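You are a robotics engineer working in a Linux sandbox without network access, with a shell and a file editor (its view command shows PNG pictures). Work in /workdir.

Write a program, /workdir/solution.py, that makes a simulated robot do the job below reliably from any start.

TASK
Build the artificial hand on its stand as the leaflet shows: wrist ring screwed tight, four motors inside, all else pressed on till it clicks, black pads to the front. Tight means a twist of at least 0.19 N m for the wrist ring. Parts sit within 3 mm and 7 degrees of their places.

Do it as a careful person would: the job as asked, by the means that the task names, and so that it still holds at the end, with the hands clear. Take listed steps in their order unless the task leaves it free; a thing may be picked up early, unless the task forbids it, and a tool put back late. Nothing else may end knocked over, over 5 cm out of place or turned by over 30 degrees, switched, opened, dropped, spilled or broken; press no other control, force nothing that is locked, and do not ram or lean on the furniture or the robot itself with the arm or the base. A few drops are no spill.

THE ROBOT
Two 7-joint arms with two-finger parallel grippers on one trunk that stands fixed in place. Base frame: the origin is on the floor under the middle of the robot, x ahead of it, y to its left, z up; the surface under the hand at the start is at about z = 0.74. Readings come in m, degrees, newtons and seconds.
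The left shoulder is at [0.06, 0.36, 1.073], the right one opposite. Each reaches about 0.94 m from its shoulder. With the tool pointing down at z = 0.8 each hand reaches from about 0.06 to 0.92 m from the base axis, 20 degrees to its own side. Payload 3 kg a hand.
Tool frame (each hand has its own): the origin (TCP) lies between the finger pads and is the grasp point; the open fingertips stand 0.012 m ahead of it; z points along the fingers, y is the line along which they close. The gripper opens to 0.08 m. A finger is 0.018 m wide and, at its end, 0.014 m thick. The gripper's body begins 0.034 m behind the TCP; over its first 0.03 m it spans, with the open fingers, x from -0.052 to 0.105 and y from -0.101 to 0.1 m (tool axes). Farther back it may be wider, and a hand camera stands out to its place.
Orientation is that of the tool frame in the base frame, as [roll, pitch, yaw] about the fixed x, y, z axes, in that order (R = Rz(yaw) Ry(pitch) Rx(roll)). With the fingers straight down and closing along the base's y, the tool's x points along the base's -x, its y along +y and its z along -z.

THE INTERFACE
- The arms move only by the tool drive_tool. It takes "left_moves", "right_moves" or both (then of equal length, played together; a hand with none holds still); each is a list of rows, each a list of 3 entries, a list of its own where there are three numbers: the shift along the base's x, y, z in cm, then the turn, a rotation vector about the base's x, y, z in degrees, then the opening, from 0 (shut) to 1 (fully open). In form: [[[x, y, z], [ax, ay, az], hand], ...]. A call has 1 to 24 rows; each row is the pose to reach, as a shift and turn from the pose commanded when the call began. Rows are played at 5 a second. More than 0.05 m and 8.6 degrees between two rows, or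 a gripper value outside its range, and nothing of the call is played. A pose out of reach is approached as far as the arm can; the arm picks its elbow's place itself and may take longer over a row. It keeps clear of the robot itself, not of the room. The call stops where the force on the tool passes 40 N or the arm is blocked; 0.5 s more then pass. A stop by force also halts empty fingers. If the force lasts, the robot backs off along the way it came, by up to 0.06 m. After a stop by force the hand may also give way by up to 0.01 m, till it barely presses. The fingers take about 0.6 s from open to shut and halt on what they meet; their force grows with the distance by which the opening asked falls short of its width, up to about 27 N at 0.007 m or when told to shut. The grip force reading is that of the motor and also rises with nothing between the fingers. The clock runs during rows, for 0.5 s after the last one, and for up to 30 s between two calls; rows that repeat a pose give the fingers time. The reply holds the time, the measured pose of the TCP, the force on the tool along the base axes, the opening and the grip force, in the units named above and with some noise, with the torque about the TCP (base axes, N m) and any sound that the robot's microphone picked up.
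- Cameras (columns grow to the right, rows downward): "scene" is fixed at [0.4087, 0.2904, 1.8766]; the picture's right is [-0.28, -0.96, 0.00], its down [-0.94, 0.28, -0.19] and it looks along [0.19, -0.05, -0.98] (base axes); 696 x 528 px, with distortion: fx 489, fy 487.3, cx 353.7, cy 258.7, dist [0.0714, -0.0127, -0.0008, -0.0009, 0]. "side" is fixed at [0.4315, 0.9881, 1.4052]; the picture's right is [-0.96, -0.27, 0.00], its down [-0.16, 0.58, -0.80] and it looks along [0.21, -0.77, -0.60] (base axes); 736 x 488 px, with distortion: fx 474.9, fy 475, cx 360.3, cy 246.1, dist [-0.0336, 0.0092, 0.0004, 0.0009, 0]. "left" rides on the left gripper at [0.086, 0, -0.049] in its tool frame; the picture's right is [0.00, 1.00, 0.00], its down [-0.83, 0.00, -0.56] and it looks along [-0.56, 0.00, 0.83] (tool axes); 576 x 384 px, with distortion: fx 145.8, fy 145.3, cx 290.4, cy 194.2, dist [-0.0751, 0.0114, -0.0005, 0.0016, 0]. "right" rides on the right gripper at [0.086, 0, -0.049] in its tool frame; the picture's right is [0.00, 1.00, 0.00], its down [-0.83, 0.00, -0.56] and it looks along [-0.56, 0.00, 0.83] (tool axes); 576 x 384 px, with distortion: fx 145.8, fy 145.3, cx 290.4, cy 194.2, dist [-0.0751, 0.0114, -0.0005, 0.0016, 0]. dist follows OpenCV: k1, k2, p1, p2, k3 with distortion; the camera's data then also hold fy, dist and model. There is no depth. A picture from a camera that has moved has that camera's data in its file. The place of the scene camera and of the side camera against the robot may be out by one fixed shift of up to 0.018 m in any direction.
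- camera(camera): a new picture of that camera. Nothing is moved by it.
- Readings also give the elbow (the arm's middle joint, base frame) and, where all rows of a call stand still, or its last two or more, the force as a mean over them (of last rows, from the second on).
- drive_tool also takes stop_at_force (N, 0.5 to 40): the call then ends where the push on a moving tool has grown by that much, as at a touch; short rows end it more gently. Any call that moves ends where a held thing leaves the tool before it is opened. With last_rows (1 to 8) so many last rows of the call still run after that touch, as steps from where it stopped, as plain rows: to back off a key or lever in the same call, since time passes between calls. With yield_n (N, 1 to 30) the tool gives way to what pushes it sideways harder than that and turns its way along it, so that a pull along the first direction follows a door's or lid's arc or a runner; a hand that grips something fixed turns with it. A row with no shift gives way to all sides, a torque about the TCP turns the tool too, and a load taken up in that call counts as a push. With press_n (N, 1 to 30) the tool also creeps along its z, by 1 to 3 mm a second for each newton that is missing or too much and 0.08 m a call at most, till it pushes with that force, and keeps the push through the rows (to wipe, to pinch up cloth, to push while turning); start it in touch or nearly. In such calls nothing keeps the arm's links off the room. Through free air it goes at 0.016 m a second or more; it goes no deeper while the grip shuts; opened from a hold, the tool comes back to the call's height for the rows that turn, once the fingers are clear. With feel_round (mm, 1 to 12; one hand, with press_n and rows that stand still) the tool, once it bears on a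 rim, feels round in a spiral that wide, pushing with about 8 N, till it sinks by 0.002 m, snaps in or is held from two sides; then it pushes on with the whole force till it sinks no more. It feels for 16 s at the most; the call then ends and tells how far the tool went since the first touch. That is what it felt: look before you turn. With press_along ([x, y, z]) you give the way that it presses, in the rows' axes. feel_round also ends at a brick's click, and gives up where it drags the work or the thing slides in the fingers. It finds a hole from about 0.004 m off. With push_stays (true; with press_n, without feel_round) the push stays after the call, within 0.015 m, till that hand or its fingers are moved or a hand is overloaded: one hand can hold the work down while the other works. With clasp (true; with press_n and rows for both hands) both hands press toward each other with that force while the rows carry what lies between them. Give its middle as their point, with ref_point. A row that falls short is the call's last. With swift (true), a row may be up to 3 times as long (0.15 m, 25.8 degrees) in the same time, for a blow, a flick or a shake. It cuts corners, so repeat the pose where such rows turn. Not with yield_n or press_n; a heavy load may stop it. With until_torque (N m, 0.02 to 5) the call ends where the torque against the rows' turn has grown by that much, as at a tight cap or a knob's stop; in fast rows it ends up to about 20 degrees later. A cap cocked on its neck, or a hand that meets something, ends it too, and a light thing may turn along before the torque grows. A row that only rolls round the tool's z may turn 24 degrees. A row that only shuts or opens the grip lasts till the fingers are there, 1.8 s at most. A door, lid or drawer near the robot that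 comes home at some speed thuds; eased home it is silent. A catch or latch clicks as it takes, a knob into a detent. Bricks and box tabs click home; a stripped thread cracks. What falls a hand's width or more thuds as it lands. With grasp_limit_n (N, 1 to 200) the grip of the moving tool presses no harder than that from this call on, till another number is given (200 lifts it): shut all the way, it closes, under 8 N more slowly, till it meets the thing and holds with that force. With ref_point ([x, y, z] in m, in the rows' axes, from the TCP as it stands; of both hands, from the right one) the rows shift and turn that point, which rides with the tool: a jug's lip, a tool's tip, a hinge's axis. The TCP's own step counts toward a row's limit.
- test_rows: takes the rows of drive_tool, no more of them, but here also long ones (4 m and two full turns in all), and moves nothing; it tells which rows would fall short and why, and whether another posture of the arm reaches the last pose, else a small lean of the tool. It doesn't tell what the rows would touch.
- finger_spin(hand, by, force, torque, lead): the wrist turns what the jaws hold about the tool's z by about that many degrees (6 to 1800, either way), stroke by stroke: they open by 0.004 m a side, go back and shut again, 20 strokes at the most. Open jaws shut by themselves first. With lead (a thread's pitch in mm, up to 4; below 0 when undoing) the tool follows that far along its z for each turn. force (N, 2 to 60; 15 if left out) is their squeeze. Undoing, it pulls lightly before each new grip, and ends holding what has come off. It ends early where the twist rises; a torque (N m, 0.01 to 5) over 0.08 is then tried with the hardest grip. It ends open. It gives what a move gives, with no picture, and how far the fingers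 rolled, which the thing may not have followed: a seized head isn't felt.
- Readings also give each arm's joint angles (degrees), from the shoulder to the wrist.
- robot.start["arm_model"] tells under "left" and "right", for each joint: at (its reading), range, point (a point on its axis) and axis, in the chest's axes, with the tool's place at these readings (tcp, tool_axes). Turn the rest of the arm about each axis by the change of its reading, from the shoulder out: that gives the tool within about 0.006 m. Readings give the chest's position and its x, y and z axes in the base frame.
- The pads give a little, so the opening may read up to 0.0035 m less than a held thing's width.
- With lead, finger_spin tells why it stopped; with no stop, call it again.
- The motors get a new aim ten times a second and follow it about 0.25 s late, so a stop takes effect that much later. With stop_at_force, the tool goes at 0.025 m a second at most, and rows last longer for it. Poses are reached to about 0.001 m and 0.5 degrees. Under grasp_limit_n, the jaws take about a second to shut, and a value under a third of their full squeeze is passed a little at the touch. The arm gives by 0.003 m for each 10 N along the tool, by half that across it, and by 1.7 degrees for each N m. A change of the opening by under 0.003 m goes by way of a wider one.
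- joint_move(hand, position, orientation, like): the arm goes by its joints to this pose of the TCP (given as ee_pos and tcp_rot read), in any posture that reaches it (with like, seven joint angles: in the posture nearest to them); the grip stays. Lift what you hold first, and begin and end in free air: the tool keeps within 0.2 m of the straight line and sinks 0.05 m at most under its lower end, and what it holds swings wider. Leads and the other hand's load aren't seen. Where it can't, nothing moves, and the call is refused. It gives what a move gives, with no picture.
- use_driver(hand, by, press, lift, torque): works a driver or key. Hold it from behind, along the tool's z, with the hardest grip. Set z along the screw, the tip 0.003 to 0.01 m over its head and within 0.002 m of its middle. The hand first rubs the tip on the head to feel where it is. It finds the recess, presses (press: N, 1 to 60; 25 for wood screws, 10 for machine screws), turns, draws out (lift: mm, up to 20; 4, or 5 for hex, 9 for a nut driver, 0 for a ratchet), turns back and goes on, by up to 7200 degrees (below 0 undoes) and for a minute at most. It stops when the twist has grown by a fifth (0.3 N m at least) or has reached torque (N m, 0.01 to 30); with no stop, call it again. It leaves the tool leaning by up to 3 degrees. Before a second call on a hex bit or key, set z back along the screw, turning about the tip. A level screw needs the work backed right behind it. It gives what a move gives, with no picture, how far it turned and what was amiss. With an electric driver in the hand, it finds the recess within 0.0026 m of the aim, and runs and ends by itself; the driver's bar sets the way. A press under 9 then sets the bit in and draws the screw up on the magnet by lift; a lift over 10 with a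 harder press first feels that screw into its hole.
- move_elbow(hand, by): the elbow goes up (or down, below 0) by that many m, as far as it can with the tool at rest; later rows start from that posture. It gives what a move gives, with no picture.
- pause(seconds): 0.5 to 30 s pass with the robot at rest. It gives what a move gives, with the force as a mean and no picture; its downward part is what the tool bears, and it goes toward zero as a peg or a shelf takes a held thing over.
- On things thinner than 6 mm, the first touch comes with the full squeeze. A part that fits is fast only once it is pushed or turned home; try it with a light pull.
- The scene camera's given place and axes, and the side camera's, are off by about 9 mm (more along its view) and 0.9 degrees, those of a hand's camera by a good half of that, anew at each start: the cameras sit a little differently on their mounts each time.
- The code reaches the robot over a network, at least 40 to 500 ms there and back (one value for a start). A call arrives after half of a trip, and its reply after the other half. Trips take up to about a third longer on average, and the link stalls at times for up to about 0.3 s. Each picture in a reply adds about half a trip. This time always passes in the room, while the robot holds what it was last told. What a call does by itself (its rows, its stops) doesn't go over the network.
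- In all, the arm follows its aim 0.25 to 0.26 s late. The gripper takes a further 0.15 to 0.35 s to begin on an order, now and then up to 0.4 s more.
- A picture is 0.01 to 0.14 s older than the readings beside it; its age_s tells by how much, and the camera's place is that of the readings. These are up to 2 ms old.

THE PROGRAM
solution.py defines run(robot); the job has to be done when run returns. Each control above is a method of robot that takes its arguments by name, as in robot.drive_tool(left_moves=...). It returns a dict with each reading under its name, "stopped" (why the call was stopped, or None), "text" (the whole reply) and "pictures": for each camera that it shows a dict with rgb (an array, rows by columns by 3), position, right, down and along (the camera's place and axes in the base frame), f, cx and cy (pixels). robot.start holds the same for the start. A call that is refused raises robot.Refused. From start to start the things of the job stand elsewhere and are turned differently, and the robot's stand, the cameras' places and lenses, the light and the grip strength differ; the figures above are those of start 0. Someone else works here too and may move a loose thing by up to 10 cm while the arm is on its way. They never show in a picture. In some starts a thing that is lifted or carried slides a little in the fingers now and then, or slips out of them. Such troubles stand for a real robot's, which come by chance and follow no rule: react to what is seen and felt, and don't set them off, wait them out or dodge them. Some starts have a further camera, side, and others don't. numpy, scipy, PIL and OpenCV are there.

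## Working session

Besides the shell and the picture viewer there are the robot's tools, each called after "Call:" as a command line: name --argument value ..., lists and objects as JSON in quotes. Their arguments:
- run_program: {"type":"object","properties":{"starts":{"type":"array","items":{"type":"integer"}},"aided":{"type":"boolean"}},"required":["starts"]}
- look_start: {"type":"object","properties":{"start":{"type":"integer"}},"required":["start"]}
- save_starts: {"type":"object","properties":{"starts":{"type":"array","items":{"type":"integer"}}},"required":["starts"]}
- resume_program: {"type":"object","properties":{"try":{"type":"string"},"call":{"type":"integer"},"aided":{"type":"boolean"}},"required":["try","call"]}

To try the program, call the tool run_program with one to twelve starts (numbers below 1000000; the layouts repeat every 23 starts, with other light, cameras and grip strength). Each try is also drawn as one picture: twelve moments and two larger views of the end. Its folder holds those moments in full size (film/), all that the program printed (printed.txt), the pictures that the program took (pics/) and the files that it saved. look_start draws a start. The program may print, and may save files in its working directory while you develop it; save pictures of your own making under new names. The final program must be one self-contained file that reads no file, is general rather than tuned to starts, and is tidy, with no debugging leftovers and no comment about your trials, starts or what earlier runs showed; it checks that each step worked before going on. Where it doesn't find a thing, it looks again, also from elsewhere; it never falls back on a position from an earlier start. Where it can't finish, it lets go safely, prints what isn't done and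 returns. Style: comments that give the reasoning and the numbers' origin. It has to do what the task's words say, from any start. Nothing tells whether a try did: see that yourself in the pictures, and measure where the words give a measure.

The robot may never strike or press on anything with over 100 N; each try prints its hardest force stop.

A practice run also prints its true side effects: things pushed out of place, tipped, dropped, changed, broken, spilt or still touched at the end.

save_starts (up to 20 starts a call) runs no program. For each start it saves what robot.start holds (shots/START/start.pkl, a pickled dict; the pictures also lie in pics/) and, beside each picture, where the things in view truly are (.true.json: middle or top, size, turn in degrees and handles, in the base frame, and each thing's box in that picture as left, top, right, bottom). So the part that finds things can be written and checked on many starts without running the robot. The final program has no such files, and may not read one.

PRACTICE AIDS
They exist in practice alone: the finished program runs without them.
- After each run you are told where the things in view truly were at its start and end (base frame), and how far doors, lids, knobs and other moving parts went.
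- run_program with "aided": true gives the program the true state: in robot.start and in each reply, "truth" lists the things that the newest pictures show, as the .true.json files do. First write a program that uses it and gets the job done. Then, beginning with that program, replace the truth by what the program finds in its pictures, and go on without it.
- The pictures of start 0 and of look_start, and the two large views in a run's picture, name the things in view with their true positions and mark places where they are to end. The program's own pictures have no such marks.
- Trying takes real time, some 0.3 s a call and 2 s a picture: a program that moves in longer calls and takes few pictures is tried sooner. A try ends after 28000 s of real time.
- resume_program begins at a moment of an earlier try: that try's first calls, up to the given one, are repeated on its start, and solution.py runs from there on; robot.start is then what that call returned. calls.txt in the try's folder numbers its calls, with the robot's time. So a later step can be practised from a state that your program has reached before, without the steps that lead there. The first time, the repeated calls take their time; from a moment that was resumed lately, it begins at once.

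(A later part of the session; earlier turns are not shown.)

```bash
cd /workdir; cat src/50_finding.py
```

```text
# ------------------------------------------------------------------------------------------
# Finding things by their colours
# ------------------------------------------------------------------------------------------

# Mean and spread of (lightness, warmth, greenness), all counted from the table's colour in the same
# camera, which takes out the light and the colour cast. The spreads are two to three standard deviations.
COLOURS = {
    'table': ((0, 0.01, 0), (0.7, 0.11, 0.08)),
    'wood': ((0, 0.87, 0.03), (0.8, 0.22, 0.08)),
    'white': ((0.3, 0.39, -0.02), (0.7, 0.16, 0.1)),
    'steel': ((0.2, 0.4, -0.02), (0.85, 0.17, 0.1)),
    'dark': ((-0.6, 0.26, -0.03), (0.65, 0.12, 0.1)),
    'black': ((-1.25, 0.34, -0.03), (0.85, 0.35, 0.2)),
    'mirror': ((-0.5, 0.3, 0), (0.9, 0.7, 0.2)),
    'blue': ((-0.5, -1.15, 0.02), (1.2, 0.75, 0.25)),
    'yellow': ((-0.2, 1.45, 0.38), (1.0, 0.75, 0.25)),
    'gold': ((-0.3, 1.6, 0.33), (1.0, 0.85, 0.25)),
    'orange': ((-0.2, 1.6, -0.02), (1.0, 0.6, 0.15)),
    'any': ((0, 0, 0), (99, 99, 99))}
SIGHT = 0.36  # beyond this a finger link is under 8 pixels wide

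ORIGIN = np.array([0.2, -0.8])  # the maps cover what the arms can reach, and a margin
EXTENT = np.array([1.0, 1.8])
CELL = 2 * MM
FLAT = np.full(np.rint(EXTENT / CELL).astype(int), TABLE, np.float32)  # heights of a bare table


def colour_features(rgb):
    red, green, blue = np.moveaxis(np.log(rgb.astype(np.float32) + 8), -1, 0)
    return np.stack([(red + green + blue) / 3, red - blue, green - (red + blue) / 2], -1)


def grid(cell, height):
    x, y = (np.arange(cell / 2, size, cell) + start for start, size in zip(ORIGIN, EXTENT))
    return np.stack(np.meshgrid(x, y, [height], indexing='ij'), -1)[:, :, 0]


def look_up(chart, points):
    """The values of a map under points; beyond the map, those of its border."""
    scale = np.float32(chart.shape[0] / EXTENT[0])
    i, j = (np.clip(((points[..., k] - np.float32(ORIGIN[k])) * scale).astype(np.int32), 0, chart.shape[k] - 1) for k in (0, 1))
    return chart[i, j]


def room_around(mask):
    """For each cell of a map, the distance to the nearest one outside the mask."""
    return cv2.distanceTransform(mask.astype(np.uint8), cv2.DIST_L2, 5) * (EXTENT[0] / mask.shape[0])


def learn_table_colour(camera, views):
    """The bare table fills most of what lies right under the camera over the work area."""
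    cells = grid(5 * CELL, TABLE).reshape(-1, 3)
    cells = cells[(cells[:, 0] > 0.55) & (cells[:, 0] < 0.88)]
    colours = []
    for view in views:
        index, span, seen = view.locate(cells)
        colours.append(colour_features(view.rgb.reshape(-1, 3)[index[seen & (span < 0.28)]]))
    colours = np.vstack(colours)
    camera.table_colour = np.median(colours[colours[:, 1] < np.percentile(colours[:, 1], 70)], 0)


class Evidence:
    """One picture sorted by colour, with how well each pixel is accounted for so far (0 to 1)."""

    def __init__(self, view):
        self.view = view
        features = colour_features(cv2.GaussianBlur(view.rgb.astype(np.float32), (3, 3), 0.6))
        features = (features - view.camera.table_colour).reshape(-1, 3).T.astype(np.float32)
        self.fits = np.empty((len(COLOURS), features.shape[1]), np.float16)
        for k, (mean, spread) in enumerate(COLOURS.values()):
            self.fits[k] = np.exp(-0.5 * sum(((f - m) / s) ** 2 for f, m, s in zip(features, mean, spread)) ** 2)
        mirror = list(COLOURS).index('mirror')  # a motor's can also takes on the colours around it
        self.fits[mirror] = np.maximum(self.fits[mirror], np.maximum(self.fit('table'), self.fit('wood')))
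        self.depth = view.camera.hand_depth(view.width).ravel().copy()
        self.background = self.known = None

    def fit(self, material):
        return self.fits[list(COLOURS).index(material)]

    def set_background(self, beyond):
        """Table and racks account for their own colours; what lies beyond the table top may have any."""
        pose = self.view.pose.astype(np.float32)
        rays = self.view.camera.rays.reshape(-1, 3) @ pose[:3, :3].T
        ground = pose[:3, 3] + rays * ((TABLE - pose[2, 3]) / np.minimum(rays[:, 2:], -1e-3))
        self.background = np.maximum(np.maximum(self.fit('table'), self.fit('wood')),
                                     np.where(look_up(beyond, ground), 0.8, 0.35)).astype(np.float32)
        self.known = self.background.copy()

    def account_for(self, thing):
        camera = inverse(thing.pose) @ self.view.pose
        middle = carry(inverse(camera), thing.shape.middle[None])[0]
        rays, span = self.view.camera.rays.reshape(-1, 3), np.linalg.norm(middle)
        cone = np.sqrt(1 - (thing.shape.radius / span) ** 2) if span > thing.shape.radius else -1
        near = np.flatnonzero(rays @ unit(middle).astype(np.float32) > cone)
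        if len(near):
            piece, depth = thing.shape.cast(camera[:3, 3], rays[near] @ camera[:3, :3].T)
            front = depth < self.depth[near]
            near, colour = near[front], colour_numbers(thing.shape.materials[:-1])[piece[front]]
            self.depth[near] = depth[front]
            self.known[near] = np.maximum(self.fits[colour, near], self.background[near])

    def gain(self, kind, poses, thinning=1, afresh=False):
        """For each pose of a part: the pixels that it accounts for better than before, and all that it covers."""
        points, normals, materials = (column[::thinning] for column in kind.skin)
        poses, eye = poses.astype(np.float32), self.view.pose[:3, 3].astype(np.float32)
        points = carry(poses, points.astype(np.float32))
        index, span, seen = self.view.locate(points, self.depth)
        facing = ((eye - points) * (normals.astype(np.float32) @ np.swapaxes(poses[:, :3, :3], 1, 2))).sum(-1)
        counted = (materials != 'any') & ~(afresh & (materials == 'black'))  # a glossy pad can pass for bare table
        area = seen * counted * np.maximum(facing, 0) / (span * (span ** 2 + 0.1 ** 2))
        area *= thinning * (kind.spacing * self.view.camera.matrix[0, 0]) ** 2
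        better = self.fits[colour_numbers(materials), index] - (self.background if afresh else self.known)[index]
        return np.array([(area * better).sum(1), area @ np.where(materials == 'mirror', 0.2, 1)])


def colour_numbers(materials):
    return np.array([list(COLOURS).index(material) for material in materials])


def chart_bare_table(evidence):
    """Maps of the cells in which some picture shows the bare table, and of those that any picture shows."""
    cells = grid(CELL, TABLE)
    bare, shown = np.zeros((2,) + cells.shape[:2])
    for item in evidence:
        window = np.ix_(*(np.abs(line - at) < SIGHT for line, at in zip((cells[:, 0, 0], cells[0, :, 1]), item.view.pose[:2, 3])))
        index, span, seen = item.view.locate(cells[window], item.depth)
        weight = (seen & (span < 1.3 * SIGHT)) / span ** 2
        bare[window] += weight * (item.fit('table')[index] > 0.5)
        shown[window] += weight
    return bare > 0.2 * shown + 1e-6, shown > 0


def nearest(evidence, point, count):
    """The pictures that show a point from nearest by."""
    ranked = []
    for k, item in enumerate(evidence):
        _, span, seen = item.view.locate(point + 12 * MM * np.r_[np.eye(3), -np.eye(3)])
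        if seen.sum() >= 2 and span.mean() < SIGHT + 0.06:
            ranked.append((span.mean() / np.sqrt(seen.mean()), k))
    return [evidence[k] for _, k in sorted(ranked)[:count]]


def likely_spots(evidence, kind, area, count):
    """Where the pictures agree that something of a part's colour is, of which nothing is known yet."""
    cell, best = 2 * CELL, 0
    inside = look_up(area, grid(cell, TABLE))
    for height in (8, 18, 30, 42):
        points = grid(cell, TABLE + height * MM)[inside]
        total, weights = np.zeros((2, len(points)))
        for item in evidence:
            near = np.flatnonzero(np.abs(points[:, 1] - item.view.pose[1, 3]) < SIGHT)
            index, span, seen = item.view.locate(points[near], item.depth)
            weight = (seen & (span < SIGHT + 0.06)) / (span ** 2 + 0.1 ** 2)
            fit = item.fit(kind.colour)[index]
            if 'black' in kind.shape.materials:
                fit = np.maximum(fit, 0.6 * item.fit('black')[index])
            total[near] += weight * (fit - item.known[index])
            weights[near] += weight
        chart = np.zeros(inside.shape)
        chart[inside] = np.maximum(total / (weights + 20), 0)  # 20 is the weight of one picture from 0.2 m
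        best = np.maximum(best, ndimage.gaussian_filter(chart, kind.shape.radius / 6 / cell))
    peaks = (best == ndimage.maximum_filter(best, 2 * int(kind.shape.radius / 2 / cell) + 1)) & (best > 0.04)
    return grid(cell, TABLE)[peaks][np.argsort(-best[peaks])[:count]]


SUPPORTS = (0, 11 * MM)  # the table; a rack or the stand's plate


def best_poses(evidence, kind, spot):
    """Tries a part near a spot in all its resting poses and headings, from coarse to fine steps.

    Gives the best pose, and the best in another way of resting if that comes close.
    """
    def poses_of(trials):
        x, y, heading, support, rest = trials.T
        return frame(place=np.c_[x, y, TABLE + support]) @ about('z', heading) @ kind.rests[rest.astype(int)]

    def ranked(trials, thinning):
        poses = poses_of(trials)
        gains = sum(item.gain(kind, poses, thinning)[0] for item in evidence)
        return trials[np.argsort(-gains)], -np.sort(-gains)

    def refined(trials):
        for level, kept in ((2, 5), (4, 2), (8, 1)):
            around = np.array(list(itertools.product(*[(-1, 0, 1)] * 3, [0], [0]))) * [step, step, turn, 0, 0] / level
            trials, gains = ranked((trials[:kept, None] + around).reshape(-1, 5), 2 if level == 2 else 1)
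        return gains[0], poses_of(trials[:1])[0]

    step, turn = kind.shape.radius / 4, 30
    steps = step * np.array([(i, j) for i in range(-2, 3) for j in range(-2, 3) if i * i + j * j <= 5])
    trials = np.array([(*(spot[:2] + aside), heading, support, rest) for aside in steps for heading in range(0, 360, turn)
                       for support in SUPPORTS for rest in range(len(kind.rests))])
    trials, gains = ranked(ranked(trials, 8)[0][:300], 2)
    if gains[0] <= 0:
        return []
    ways = list(dict.fromkeys(map(tuple, trials[:, 3:])))
    ways = ways[:3] + [way for way in ways[3:] if way[1] == 0]  # standing upright is always tried
    results = sorted((refined(trials[(trials[:, 3:] == way).all(1)]) for way in ways), key=lambda result: -result[0])
    return [pose for gain, pose in results[:2] if gain > 0.85 * results[0][0]]


def lay_flat(kind, pose):
    """The pose tipped onto the nearest face on which the part can rest, and by how many degrees."""
    downs = (kind.twins[:, None, :3, :3] @ -kind.rests[None, :, 2, :3, None]).reshape(-1, 3) @ pose[:3, :3].T
    down = downs[downs[:, 2].argmin()]
    angle = np.arccos(np.clip(-down[2], -1, 1))
    middle = carry(pose, kind.shape.middle[None])[0]
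    return moved_about(pose, middle, np.r_[0, 0, 0, angle * unit(np.cross(down, [0, 0, -1]))]), np.degrees(angle)


def settle(thing, others):
    """Fits a thing to its pictures. Unless it clearly leans, it rests on a face, which pins its tilt and height.

    Returns the share of its outline that the pictures bear out, less a fifth if it leans.
    """
    free, free_support = fit_outline(thing.shape, thing.pose, thing.views, others, spread=(6, 6, 3, 4, 4, 15))
    thing.pose, lean = lay_flat(thing.kind, free)
    on_table = thing.foot < TABLE + 1.1 * MM
    thing.pose = raised(thing.pose, (TABLE - thing.foot) * on_table)
    thing.pose, support = fit_outline(thing.shape, thing.pose, thing.views, others, reaches=(2, 1.5),
                                      spread=(3, 3, 0 if on_table else 3, 0, 0, 10))
    if lean > 4 and support < 0.8 * free_support:
        thing.pose, support = free, 0.8 * free_support
    return support


def refit(item, kind, poses, others, **options):
    """Fits a part to one picture from several first guesses, of which the first is the likeliest.

    Edges and colours count alike. Returns the best pose, and the share of its outline that is borne out.
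    """
    poses, supports = map(np.array, zip(*(fit_outline(kind.shape, pose, [item.view], others, **options) for pose in poses)))
    gains, areas = item.gain(kind, poses)
    best = (supports + gains / (areas.max() + 20) + 0.08 * (np.arange(len(poses)) == 0)).argmax()
    return poses[best], supports[best]


class Guess(Thing):
    """A thing as some pictures suggest it."""

    def __init__(self, kind, pose, evidence, others):
        super().__init__(kind, pose, [item.view for item in evidence])
        self.evidence, self.challenged = evidence, False
        self.support = settle(self, others)

    def merit(self):
        """Joins what speaks for it: the edges along its outline, and the pixels that it accounts for.

        Real parts come to 0.2 and more. A white part on the steel plate has only its edges.
        """
        gain, area = np.array([item.gain(self.kind, self.pose[None])[:, 0] for item in self.evidence]).T
        if self.support < 0.27 or (gain / (area + 40)).min() < -0.3:
            return 0
        return self.support * (gain.sum() / (area.sum() + 20) + 0.3) * (1 if self.upright else 0.93)

    def rivals(self, kinds, others):
        """What it could be mistaken for: a part of the same size, turned by quarters or end for end."""
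        for kind, flip, turn in itertools.product(kinds, (0, 180), range(0, 360, 90)):
            same = kind is self.kind and flip == turn == 0
            if not same and kind.holds and kind.twins is not ANY_TURN and abs(kind.shape.radius / self.shape.radius - 1) < 0.3:
                pose = self.pose @ shift(*self.shape.middle) @ about('x', flip) @ about('z', turn) @ shift(*-kind.shape.middle)
                pose, lean = lay_flat(kind, pose)
                if lean < 20:
                    yield Guess(kind, raised(pose, self.foot - Thing(kind, pose).foot), self.evidence, others)


def find_things(evidence, wanted, known, area):
    """Finds up to `wanted[kind]` more things of each of some kinds that have the same colour.

    Each spot is tried as every kind. The best guess is taken once it has stood up to its rivals,
    and then hides what lies behind it from the other guesses.
    """
    found, kinds = [], list(wanted)

    def lacking(kind):
        return wanted[kind] - sum(thing.kind is kind for thing in found)

    for turn in range(3):
        spots = list(likely_spots(evidence, kinds[0], area, sum(map(lacking, kinds)) + 3))
        if turn == 2:  # on the stand's plate, colour may tell too little
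            plate = about('z', np.arange(0, 360, 30)) @ offset(40, 0, 0)
            spots = [spot for thing in known if thing.kind.name == 'stand' and kinds[0].colour == 'white'
                     for spot in (thing.pose @ plate)[:, :3, 3]]
        guesses = []
        for spot in spots:
            near = nearest(evidence, spot + [0, 0, 0.025], 7)
            guesses += [Guess(kind, pose, near, known + found) for kind in filter(lacking, kinds) if near
                        for pose in best_poses(near, kind, spot)]
        while True:
            guesses = [guess for guess in guesses if guess.merit() > 0.12
                       and not any(overlap(guess, thing) and not displaces(guess, thing) for thing in known + found)]
            best = max((guess for guess in guesses if lacking(guess.kind)), key=Guess.merit, default=None)
            if best is None:
                break
            if not best.challenged:
                rivals = list(best.rivals(kinds, known + found))
                for guess in rivals + [best]:
                    guess.challenged = True
                guesses += rivals
                continue
            guesses.remove(best)
            merit = best.merit()
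            if merit > 0.19:
                unlike = [(guess.merit(), guess.kind) for guess in guesses if overlap(guess, best) and (
                    guess.kind is not best.kind or angle_between(guess.pose, best.pose @ best.kind.twins).min() > 20)]
                # If it looks more like a kind of which all are known, one of those may be the mistake.
                for thing in known + found:
                    thing.doubtful |= any(kind is thing.kind is not best.kind and other > 1.1 * merit for other, kind in unlike)
                found.append(Thing(best.kind, best.pose, best.views))
                found[-1].doubtful = merit < max([0.23] + [1.15 * other for other, _ in unlike])
                for item in evidence:
                    item.account_for(best)
        if not any(map(lacking, kinds)):
            break
    return found


def overlap(a, b):
    points = carry(inverse(b.pose) @ a.pose, np.vstack([a.kind.skin[0], a.shape.middle]))
    return (b.shape.depth_inside(points) > 3 * MM).any()


def displaces(a, b):
    """Whether a is a large part that has fallen where b stood, and must have pushed it away."""
    return b.loose and a.kind.name in ('palm', 'knuckle bar') and a.shape.radius > 1.4 * b.shape.radius and overlap(a, b)
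```

```bash
cd /workdir; cat src/30_shapes.py; cat dev/rec.py; cat dev/run.py
```

```text
# ------------------------------------------------------------------------------------------
# Shapes. A thing is a set of convex pieces, each of one material.
# ------------------------------------------------------------------------------------------

def rect(z, half_x, half_y, radius=0, x=0, y=0):
    """Corners of a level rectangle, rounded by `radius`."""
    arc = np.radians([0, 45, 90]) if radius else [0]
    return [(x + a * (half_x - radius + radius * np.cos(t)), y + b * (half_y - radius + radius * np.sin(t)), z)
            for a in (-1, 1) for b in (-1, 1) for t in arc]


def block(z0, z1, half_x, half_y, radius=0, x=0, y=0):
    return rect(z0, half_x, half_y, radius, x, y) + rect(z1, half_x, half_y, radius, x, y)


def circle(z, radius, x=0, sides=20):
    radius *= 1 + (np.pi / sides) ** 2 / 3  # so that the polygon is as wide as the circle on average
    return [(x + radius * np.cos(t), radius * np.sin(t), z) for t in np.arange(sides) * 2 * np.pi / sides]


def rod(z0, z1, radius, x=0, sides=20):
    return circle(z0, radius, x, sides) + circle(z1, radius, x, sides)


def peg(z0, z1, x=0, y=0, half_x=3.3, half_y=4.4):
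    return 'steel', block(z0, z1 - 0.8, half_x, half_y, 0, x, y) + rect(z1, half_x - 0.8, half_y - 0.8, 0, x, y)


class Shape:
    """Convex pieces, given as (material, corners in mm)."""

    def __init__(self, pieces):
        self.materials = np.array([material for material, _ in pieces] + ['none'])
        self.pieces = [np.array(corners, float) * MM for _, corners in pieces]
        self.hulls = [ConvexHull(corners) for corners in self.pieces]
        self.first_plane, planes, edges, edge_planes, edge_piece = [], [], [], [], []
        for k, hull in enumerate(self.hulls):
            rounded = np.round(hull.equations * [1e3, 1e3, 1e3, 1e5])
            _, kept, face = np.unique(rounded, axis=0, return_index=True, return_inverse=True)
            face = face.ravel() + len(planes)
            for f, (triangle, neighbours) in enumerate(zip(hull.simplices, hull.neighbors)):
                for corner, other in enumerate(neighbours):
                    if other > f and face[f] != face[other]:
                        edges.append(hull.points[np.delete(triangle, corner)])
                        edge_planes.append((face[f], face[other]))
                        edge_piece.append(k)
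            self.first_plane.append(len(planes))
            planes.extend(hull.equations[kept])
        self.planes, self.edges = np.array(planes), np.array(edges)
        self.edge_planes, self.edge_piece = np.array(edge_planes), np.array(edge_piece)
        self.corners = np.vstack(self.pieces)
        self.middle = (self.corners.min(0) + self.corners.max(0)) / 2
        self.radius = np.linalg.norm(self.corners - self.middle, axis=1).max()

    def cast(self, origin, rays):
        """The piece that each ray meets first (-1: none), and after how many of its lengths."""
        rate = (rays @ self.planes[:, :3].T).astype(np.float32)
        rate[rate == 0] = 1e-12
        t = -(self.planes[:, :3] @ origin + self.planes[:, 3]).astype(np.float32) / rate
        enter = np.maximum.reduceat(np.where(rate < 0, t, -np.inf), self.first_plane, 1)
        leave = np.minimum.reduceat(np.where(rate > 0, t, np.inf), self.first_plane, 1)
        enter = np.where((enter < leave) & (enter > 0), enter, np.inf)
        t = enter.min(1)
        return np.where(np.isfinite(t), enter.argmin(1), -1), t

    def depth_inside(self, points):
        """How deep each point lies in the shape; below 0 outside."""
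        return -np.maximum.reduceat(points @ self.planes[:, :3].T + self.planes[:, 3], self.first_plane, 1).min(1)

    def outline(self, eye, step):
        """Points, `step` apart, where one material ends as seen from `eye`.

        Also gives the outward direction at each, and the materials inside and outside.
        """
        facing = self.planes[:, :3] @ eye + self.planes[:, 3] > 0
        edge = np.flatnonzero(facing[self.edge_planes[:, 0]] != facing[self.edge_planes[:, 1]])
        a, b = self.edges[edge, 0], self.edges[edge, 1]
        across = np.cross(b - a, a - eye)
        length = np.linalg.norm(across, axis=1) / np.linalg.norm(a - eye, axis=1)
        ends = np.cumsum(length)
        at = np.arange(step / 2, ends[-1], step)
        i = np.searchsorted(ends, at)
        points = b[i] - ((ends[i] - at) / length[i])[:, None] * (b - a)[i]
        outward, edge = unit(across[i]), edge[i]
        outward *= np.sign((outward * self.planes[self.edge_planes[edge], :3].sum(1)).sum(1))[:, None]
        inner, _ = self.cast(eye, points - 0.3 * MM * outward - eye)
        outer, t = self.cast(eye, points + 0.4 * MM * outward - eye)
        seen = (inner == self.edge_piece[edge]) & (self.materials[inner] != self.materials[outer])
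        seen &= t > 1 - 4 * MM / np.linalg.norm(points - eye, axis=1)
        return points[seen], outward[seen], self.materials[inner[seen]], self.materials[outer[seen]]

    def wire(self, spacing):
        """Points along the edges, at most `spacing` apart."""
        points = np.vstack([np.linspace(a, b, 2 + int(np.linalg.norm(b - a) / spacing)) for a, b in self.edges])
        return points[np.unique(np.round(points / MM), axis=0, return_index=True)[1]]

    def skin(self, spacing):
        """Points spread evenly over the outside, one for each `spacing` squared: places, normals, materials."""
        triangles = np.vstack([hull.points[hull.simplices] for hull in self.hulls])
        normals = np.vstack([hull.equations[:, :3] for hull in self.hulls])
        materials = np.repeat(self.materials[:-1], [len(hull.simplices) for hull in self.hulls])
        sides = triangles[:, 1:] - triangles[:, :1]
        ends = np.cumsum(np.linalg.norm(np.cross(sides[:, 0], sides[:, 1]), axis=1) / 2)
        i = np.searchsorted(ends, np.arange(spacing ** 2 / 2, ends[-1], spacing ** 2))
        weights = np.arange(len(i))[:, None] * [0.7548777, 0.5698403] % 1  # a sequence that fills a square evenly
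        weights = np.where(weights.sum(1, keepdims=True) > 1, 1 - weights, weights)
        points = triangles[i, 0] + (weights[..., None] * sides[i]).sum(1)
        outside = self.depth_inside(points + 0.02 * MM * normals[i]) < 0
        return points[outside], normals[i][outside], materials[i][outside]


# The sizes were measured by fitting these outlines to close pictures of each part. A part's own
# frame has its origin under the foot, z up and the black pad towards -y; the thumb is on the +x side.
PITCH = 21  # between the fingers, and between the motors
ROW = (np.arange(4) - 1.5) * PITCH
KNUCKLES = (19.8, 23.8, 26.8, 23.8)  # tops of the bar's four blocks

LABEL = ('black', block(11, 12.3, 21.5, 5.5, y=-44.2))  # the word FRONT on the stand's plate
STAND = Shape([
    ('steel', rod(0, 11, 59.5, sides=40) + circle(12, 58.5, sides=40)),
    ('steel', rod(12, 36, 19)), ('steel', rod(36, 51, 14.2)), peg(51, 74, half_x=9, half_y=6), LABEL])
RING = Shape([('blue', rod(0, 20, 22, sides=24)), ('any', rod(-0.05, 20.05, 15, sides=24))])
PALM = Shape([
    ('white', rect(0, 24.6, 13.9, 4) + rect(33.7, 42.8, 16, 4) + rect(69, 43.6, 15.4, 4)
     + rect(72.4, 43.4, 14.6, 4) + rect(74.8, 41, 12.2, 2)),
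    ('black', rect(17.4, 18, 3, y=-15.2) + rect(37.4, 32, 3, y=-15.2) + rect(65.3, 33.7, 3, y=-15.2)),
    ('dark', block(33, 55, 19.7, 11.15, y=24.15)), ('black', block(54, 55.05, 16.9, 7, y=25.5)),  # battery pocket
    ('white', block(25.3, 31, 19.55, 12, 3, 49.55, -3.1) + rect(32.5, 18, 10.5, 2, 49.55, -3.1)
     + rect(5, 2, 10, 0, 29, -3.1)), peg(32.5, 42.4, 58.4, -3.1)]  # the thumb's ledge
    + [('black', rod(73.8, 74.85, 6.2, x, 12)) for x in ROW])
MOTOR = Shape([('mirror', rod(0, 22.5, 6, sides=16)), ('gold', rod(22.5, 33, 6, sides=16) + circle(34, 5, sides=16))])
BAR = Shape([
    ('dark', rect(0, 41.8, 12.8, 1.5) + block(2.1, 16.5, 43.9, 14.9, 3) + rect(18.6, 41.8, 12.8, 1.5)),
    ('black', block(3.1, 15, 38.8, 2.35, y=-15.25))]
    + [('dark', block(17.6, top, 9.2, 10, x=x)) for x, top in zip(ROW, KNUCKLES)]
    + [peg(top, top + 9.9, x) for x, top in zip(ROW, KNUCKLES)])
BATTERY = Shape([('orange', block(0, 45, 16, 6.2)), ('black', block(22, 37, 13, 6.4))])
THUMB_LINK = Shape([
    ('yellow', rect(0, 8.8, 8.8, 1.5) + block(1.5, 11, 10.3, 10.3, 2.5)),
    ('yellow', rect(11, 10.3, 10.3, 2.5) + rect(32, 10.2, 10.3, 2.5, 11) + rect(33.5, 8.7, 8.8, 1.5, 11)),
    peg(33.5, 43.8, 12), ('black', rect(13.9, 7.1, 1.5, 0, 1.3, -9.9) + rect(27.6, 7.1, 1.5, 0, 9.4, -9.9))])
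THUMB_TIP = Shape([
    ('yellow', block(0, 9, 10, 10, 2)),
    ('yellow', rect(9, 10, 10, 2) + rect(23.7, 10, 9.75, 2, y=-1.25) + rect(31.2, 10, 9.7, 2, y=-4.5)
     + rect(34.2, 9.5, 5.9, 2, y=-7.6) + rect(35.8, 8, 2.4, 1, y=-8.4)),
    ('black', rect(14.3, 7, 1.5, y=-10.6) + rect(32.1, 7, 1.5, y=-12.8))])
LINK = Shape([
    ('white', rect(0, 7.5, 7.5, 1.5) + block(1.5, 37, 9, 9, 2.5) + rect(40, 7.5, 7.5, 1.5)),
    peg(40, 50), ('black', block(14, 34, 6, 1.8, y=-8.8))])
TIP = Shape([
    ('white', block(0, 10.7, 8.7, 8.5, 2)),
    ('white', rect(10.7, 8.7, 8.5, 2) + rect(26.3, 8.7, 8.5, 2, y=-1.2) + rect(33.5, 8.6, 7.7, 2, y=-3.9)
     + rect(40.8, 6.8, 6.6, 2, y=-6.4) + rect(43.6, 4.3, 3.2, 1, y=-8)),
    ('black', rect(14.3, 5.3, 1.5, y=-8.9) + rect(40.3, 5.3, 1.5, y=-13.2))])


def finger_pieces(opening):
    """Both fingers in the tool frame: they reach 12 mm past the TCP and widen towards the gripper's body."""
    pieces = []
    for side in (-1, 1):
        inner = opening / MM / 2
        pieces += [('robot', block(-9, 12, 9, 7, y=side * (inner + 7))),
                   ('robot', rect(-9, 9.5, 7, y=side * (inner + 9)) + block(-34, -20, 10.5, 8, y=side * (inner + 20)))]
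    return pieces


# The rest of the hand in the tool frame, measured with the other hand's camera.
HAND_PIECES = [
    ('robot', rect(-34, 19, 101, 10) + rect(-95, 31, 101, 15) + rect(-105, 31, 80, 15)),  # body
    ('robot', block(-82, -45, 11, 16, x=-41)),  # plug
    ('robot', rod(-175, -105, 46, sides=16)), ('robot', block(-160, -115, 25, 30, 10, y=-62))]  # wrist
CAMERA_PIECES = [('robot', rect(-48, 3, 14, x=94) + rect(-68, 18, 14, x=93) + rect(-84, 3, 14, x=90)),
                 ('robot', block(-100, -84, 3, 10, x=32) + block(-80, -64, 3, 10, x=80))]

FINGERS = Shape(finger_pieces(2 * MM)).wire(5 * MM)
BODY = np.vstack([Shape(HAND_PIECES[:2] + CAMERA_PIECES).wire(8 * MM), Shape(HAND_PIECES[2:]).wire(20 * MM),
                  [(x * MM, y * MM, -34 * MM) for x in (-2, 6, 14, 22) for y in range(-96, 97, 8)]])  # and its face


def finger_points(openings):
    """Points of both fingers, for one opening or for many."""
    return FINGERS + (np.asarray(openings)[..., None, None] / 2 - MM) * np.sign(FINGERS * [0, 1, 0])
import pickle, time as _time, traceback as _tb
_T=open('trace.txt','w'); _S={'n':0,'r':None,'truth':[]}
def tr(*a):
    print('%4d %6.1f'%(_S['n'],(_S['r'] or {}).get('time',0)),*a,file=_T,flush=True)
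def _slim(r):
    r=dict(r)
    if r.get('pictures'): r['pictures']={k:{**p,'rgb':cv2.imencode('.png',p['rgb'])[1]} for k,p in r['pictures'].items()}
    return r
class Recorder:
    def __init__(s,robot):
        s.r=robot; s.start=robot.start; s.Refused=robot.Refused; s.f=open('log.pkl','wb')
        pickle.dump(('start',{},robot.start),s.f)
    def __getattr__(s,name):
        def call(**k):
            r=getattr(s.r,name)(**k); _S['n']+=1; pickle.dump((name,k,_slim(r)),s.f); s.f.flush()
            if 'left_ee_pos' in r: _S['r']=r
            if r.get('truth'): _S['truth']=r['truth']
            opts={a:b for a,b in k.items() if 'moves' not in a and a!='press_along'}
            opts={a:b for a,b in opts.items() if a not in('like','position','orientation')}
            if name!='camera' and (opts or r.get('stopped') or r.get('heard') or any('reach' in x for x in r)):
                h=k.get('hand') or ('left' if 'left_moves' in k else 'right')
                tr('      .',name[:5],opts,'pos',(np.array(r[h+'_ee_pos'])*1e3).round(1),'F',r[h+'_ft_force'],r.get(h+'_mean force',''),'w %.1f'%(r[h+'_width']*1e3),str(r.get('stopped'))[-60:],r.get('heard',''),[(x,r[x]) for x in r if 'reach' in x or 'went' in x or 'rolled' in x])
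            return r
        return call
_TN={'finger motor':'motor','hand palm':'palm','thumb end':'thumb tip'}
def _true(kind,pose):
    c=[t for t in _S['truth'] if _TN.get(t['name'],t['name'])==kind.name]
    if not c: return ''
    m=carry(pose,kind.shape.middle[None])[0]; t=min(c,key=lambda t:np.linalg.norm(m-t['centre']))
    return 'est-true %s yaw %.1f tilt %.1f/%s'%(((m-t['centre'])*1e3).round(1),wrap(np.degrees(np.arctan2(pose[1,0],pose[0,0]))-t['yaw']),np.degrees(np.arccos(pose[2,2].clip(-1,1))),t['tilt'])
def _vec(M): return np.round(np.r_[M[:3,3]*1e3,np.degrees(rotation_vector(M[:3,:3]))],1)
def _desc(m):
    f=lambda T:'%.0f/%.0f'%(lean_and_heading(T)[1],np.degrees(np.linalg.norm(lean_and_heading(T)[0])))
    if isinstance(m,Shove): return f"SHOVE {m.arm.side[0]} {m.thing.kind.name} {m.thing.middle.round(3)} z{np.degrees(np.arccos(m.thing.pose[2,2].clip(-1,1))):.0f} tool {f(m.start)} {m.start[:3,3].round(3)} -> {m.end[:3,3].round(3)} c{m.cost:.1f}"
    return f"{m.arm.side[0]} {m.thing.kind.name} {m.thing.middle.round(3)} z{np.degrees(np.arccos(m.thing.pose[2,2].clip(-1,1))):.0f} pick {f(m.pick)} o{(m.pick_opening-m.width)*1e3:.0f} put {f(m.put)} o{(m.put_opening-m.width)*1e3:.0f} tcp{(inverse(m.held)[:3,3]*1e3).round()} w{m.width*1e3:.0f} c{m.cost:.1f}{' SKEW'+str(m.skew) if any(m.skew) else ''} -> {m.goal[:3,3].round(3)}"
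def _wrap(cls,name,after=None,before=None):
    f=getattr(cls,name)
    def g(s,*a,**k):
        b=before(s,*a) if before else None
        try: r=f(s,*a,**k)
        except Trouble as t: tr('   !!',name,t); raise
        if after:
            try: after(s,r,b,*a)
            except Exception: tr(_tb.format_exc())
        return r
    setattr(cls,name,g)
def _state(s,tag):
    sc=s.scene; pickle.dump(dict(tag=tag,n=_S['n'],err=[c.error for c in s.cameras.values()],col=[c.table_colour for c in s.cameras.values()],things=[(t.kind.name,t.pose,t.built) for t in sc.things[1:]],leaf=(sc.things[0].shape.pieces[0]/MM,sc.things[0].pose),**({'maps':(sc.beyond,sc.top,sc.floor)} if tag=='stock' else {})),_ST); _ST.flush()
_ST=open('states.pkl','wb')
np.set_printoptions(suppress=True,linewidth=250)
_wrap(Job,'next_move',lambda s,r,b,*a:(tr('MOVE' if r[1] else 'STAGE',_desc(r[0])),_state(s,'move')))
_wrap(Worker,'take_stock',lambda s,r,b:(tr('stock',_vec(r.pose),'missing',[k.name for k in s.scene.missing()]),_state(s,'stock')))
_wrap(Builder,'confirm',lambda s,r,b,t,v:tr('   confirm moved',_vec(inverse(b)@t.pose),_true(t.kind,t.pose)),lambda s,t,v:t.pose)
_wrap(Builder,'pick',lambda s,r,b,m:tr('   picked w %.1f'%(m.arm.width*1e3)))
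_wrap(Builder,'regard_held',lambda s,r,b:tr('   held moved',_vec(inverse(b)@s.move.held),_true(s.move.thing.kind,s.move.arm.pose@s.move.held),'| plan',_true(s.move.thing.kind,s.move.arm.pose@b)),lambda s:s.move.held)
_wrap(Builder,'lower_onto',lambda s,r,b,st:tr('   touch - home',((s.move.arm.pose-r)[:3,3]*1e3).round(1),'home',(r[:3,3]*1e3).round(1)))
_wrap(Builder,'let_go',lambda s,r,b,*a:tr('   let go',_true(b.thing.kind,b.goal)),lambda s,*a:s.move)
_wrap(Scene,'drop_moved',lambda s,r,b,*a:r and tr('   moved:',[(t.kind.name,t.middle.round(3)) for t in r]))
_wrap(Scene,'search',lambda s,r,b,*a:tr('   search found',[(t.kind.name,t.middle.round(3).tolist(),'?'*int(t.doubtful)) for t in s.things if t not in b][:4],'missing',[k.name for k in s.missing()]),lambda s,*a:list(s.things))
for _n in('press_on','screw_on','set_down','put_aside','shove'): _wrap(Builder,_n)
_wrap(Builder,'ring_gap',lambda s,r,b:tr('   ring gap %.1f'%(r*1e3)))
_wrap(Worker,'park',lambda s,r,b,a:tr('   parked',a.side,b,np.degrees(a.joints).round()),lambda s,a:np.degrees(a.joints).round())
_wrap(Worker,'travel')
import resource
def recorded(f):
    def g(robot):
        t=_time.time(); c=_time.process_time()
        try: f(Recorder(robot))
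        except Exception: print(_tb.format_exc())
        print('real s',round(_time.time()-t),'cpu',round(_time.process_time()-c),'robot s',_S['r']['time'],'calls',_S['n'],'MB',resource.getrusage(resource.RUSAGE_SELF).ru_maxrss//1024)
    return g
"loading a full run"
from data import *
def states(path):
    out=[]
    with open(path+'/states.pkl','rb') as f:
        while True:
            try: out.append(pickle.load(f))
            except (EOFError,pickle.UnpicklingError): return out
class Run:
    def __init__(s,tag):
        s.path=sorted(glob.glob(f'/workdir/runs/{tag}*'))[0]; s.L=L=log(s.path); s.S=states(s.path)
        R=Replay(L); s.link=link=Link(R); s.arms={h:Arm(link,h) for h in('left','right')}; s.cams={h:Camera(a) for h,a in s.arms.items()}; s.V={}
        for i,(n,k,r) in enumerate(L):
            if 'left_ee_pos' in r: link.readings=r
            if n=='camera' and k['camera'] in s.cams: R.i=i; s.V[i]=s.cams[k['camera']].shoot()
        if s.S:
            for c,e,col in zip(s.cams.values(),s.S[0]['err'],s.S[0]['col']): c.error=e; c.table_colour=col
    def scene(s,n):
        c=[x for x in s.S if x['n']<=n][-1]; sc=Scene(); sc.things=[Thing(Kind('leaflet',Shape([('any',c['leaf'][0])]),rests=np.eye(4)[None]),c['leaf'][1])]
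        for name,P,b in c['things']: t=Thing(KINDS[name],P); t.built=b; sc.things.append(t)
        sc.beyond,sc.top,sc.floor=s.S[0]['maps']; return sc
    def tool(s,i,h):
        r=s.L[i][2]; return frame(Rotation.from_euler('xyz', r[h+'_tcp_rot'], degrees=True).as_matrix(), r[h+'_ee_pos'])
    def crop(s,i,scale=4,box=(236,170,346,300)):
        im=s.V[i].rgb[box[1]:box[3],box[0]:box[2]]; im=cv2.resize(im,None,fx=scale,fy=scale,interpolation=cv2.INTER_CUBIC); im=np.clip(255*(im/255.)**0.7,0,255).astype(np.uint8)
        cv2.putText(im,str(i),(2,14),0,0.5,(255,255,0),1); return im
```

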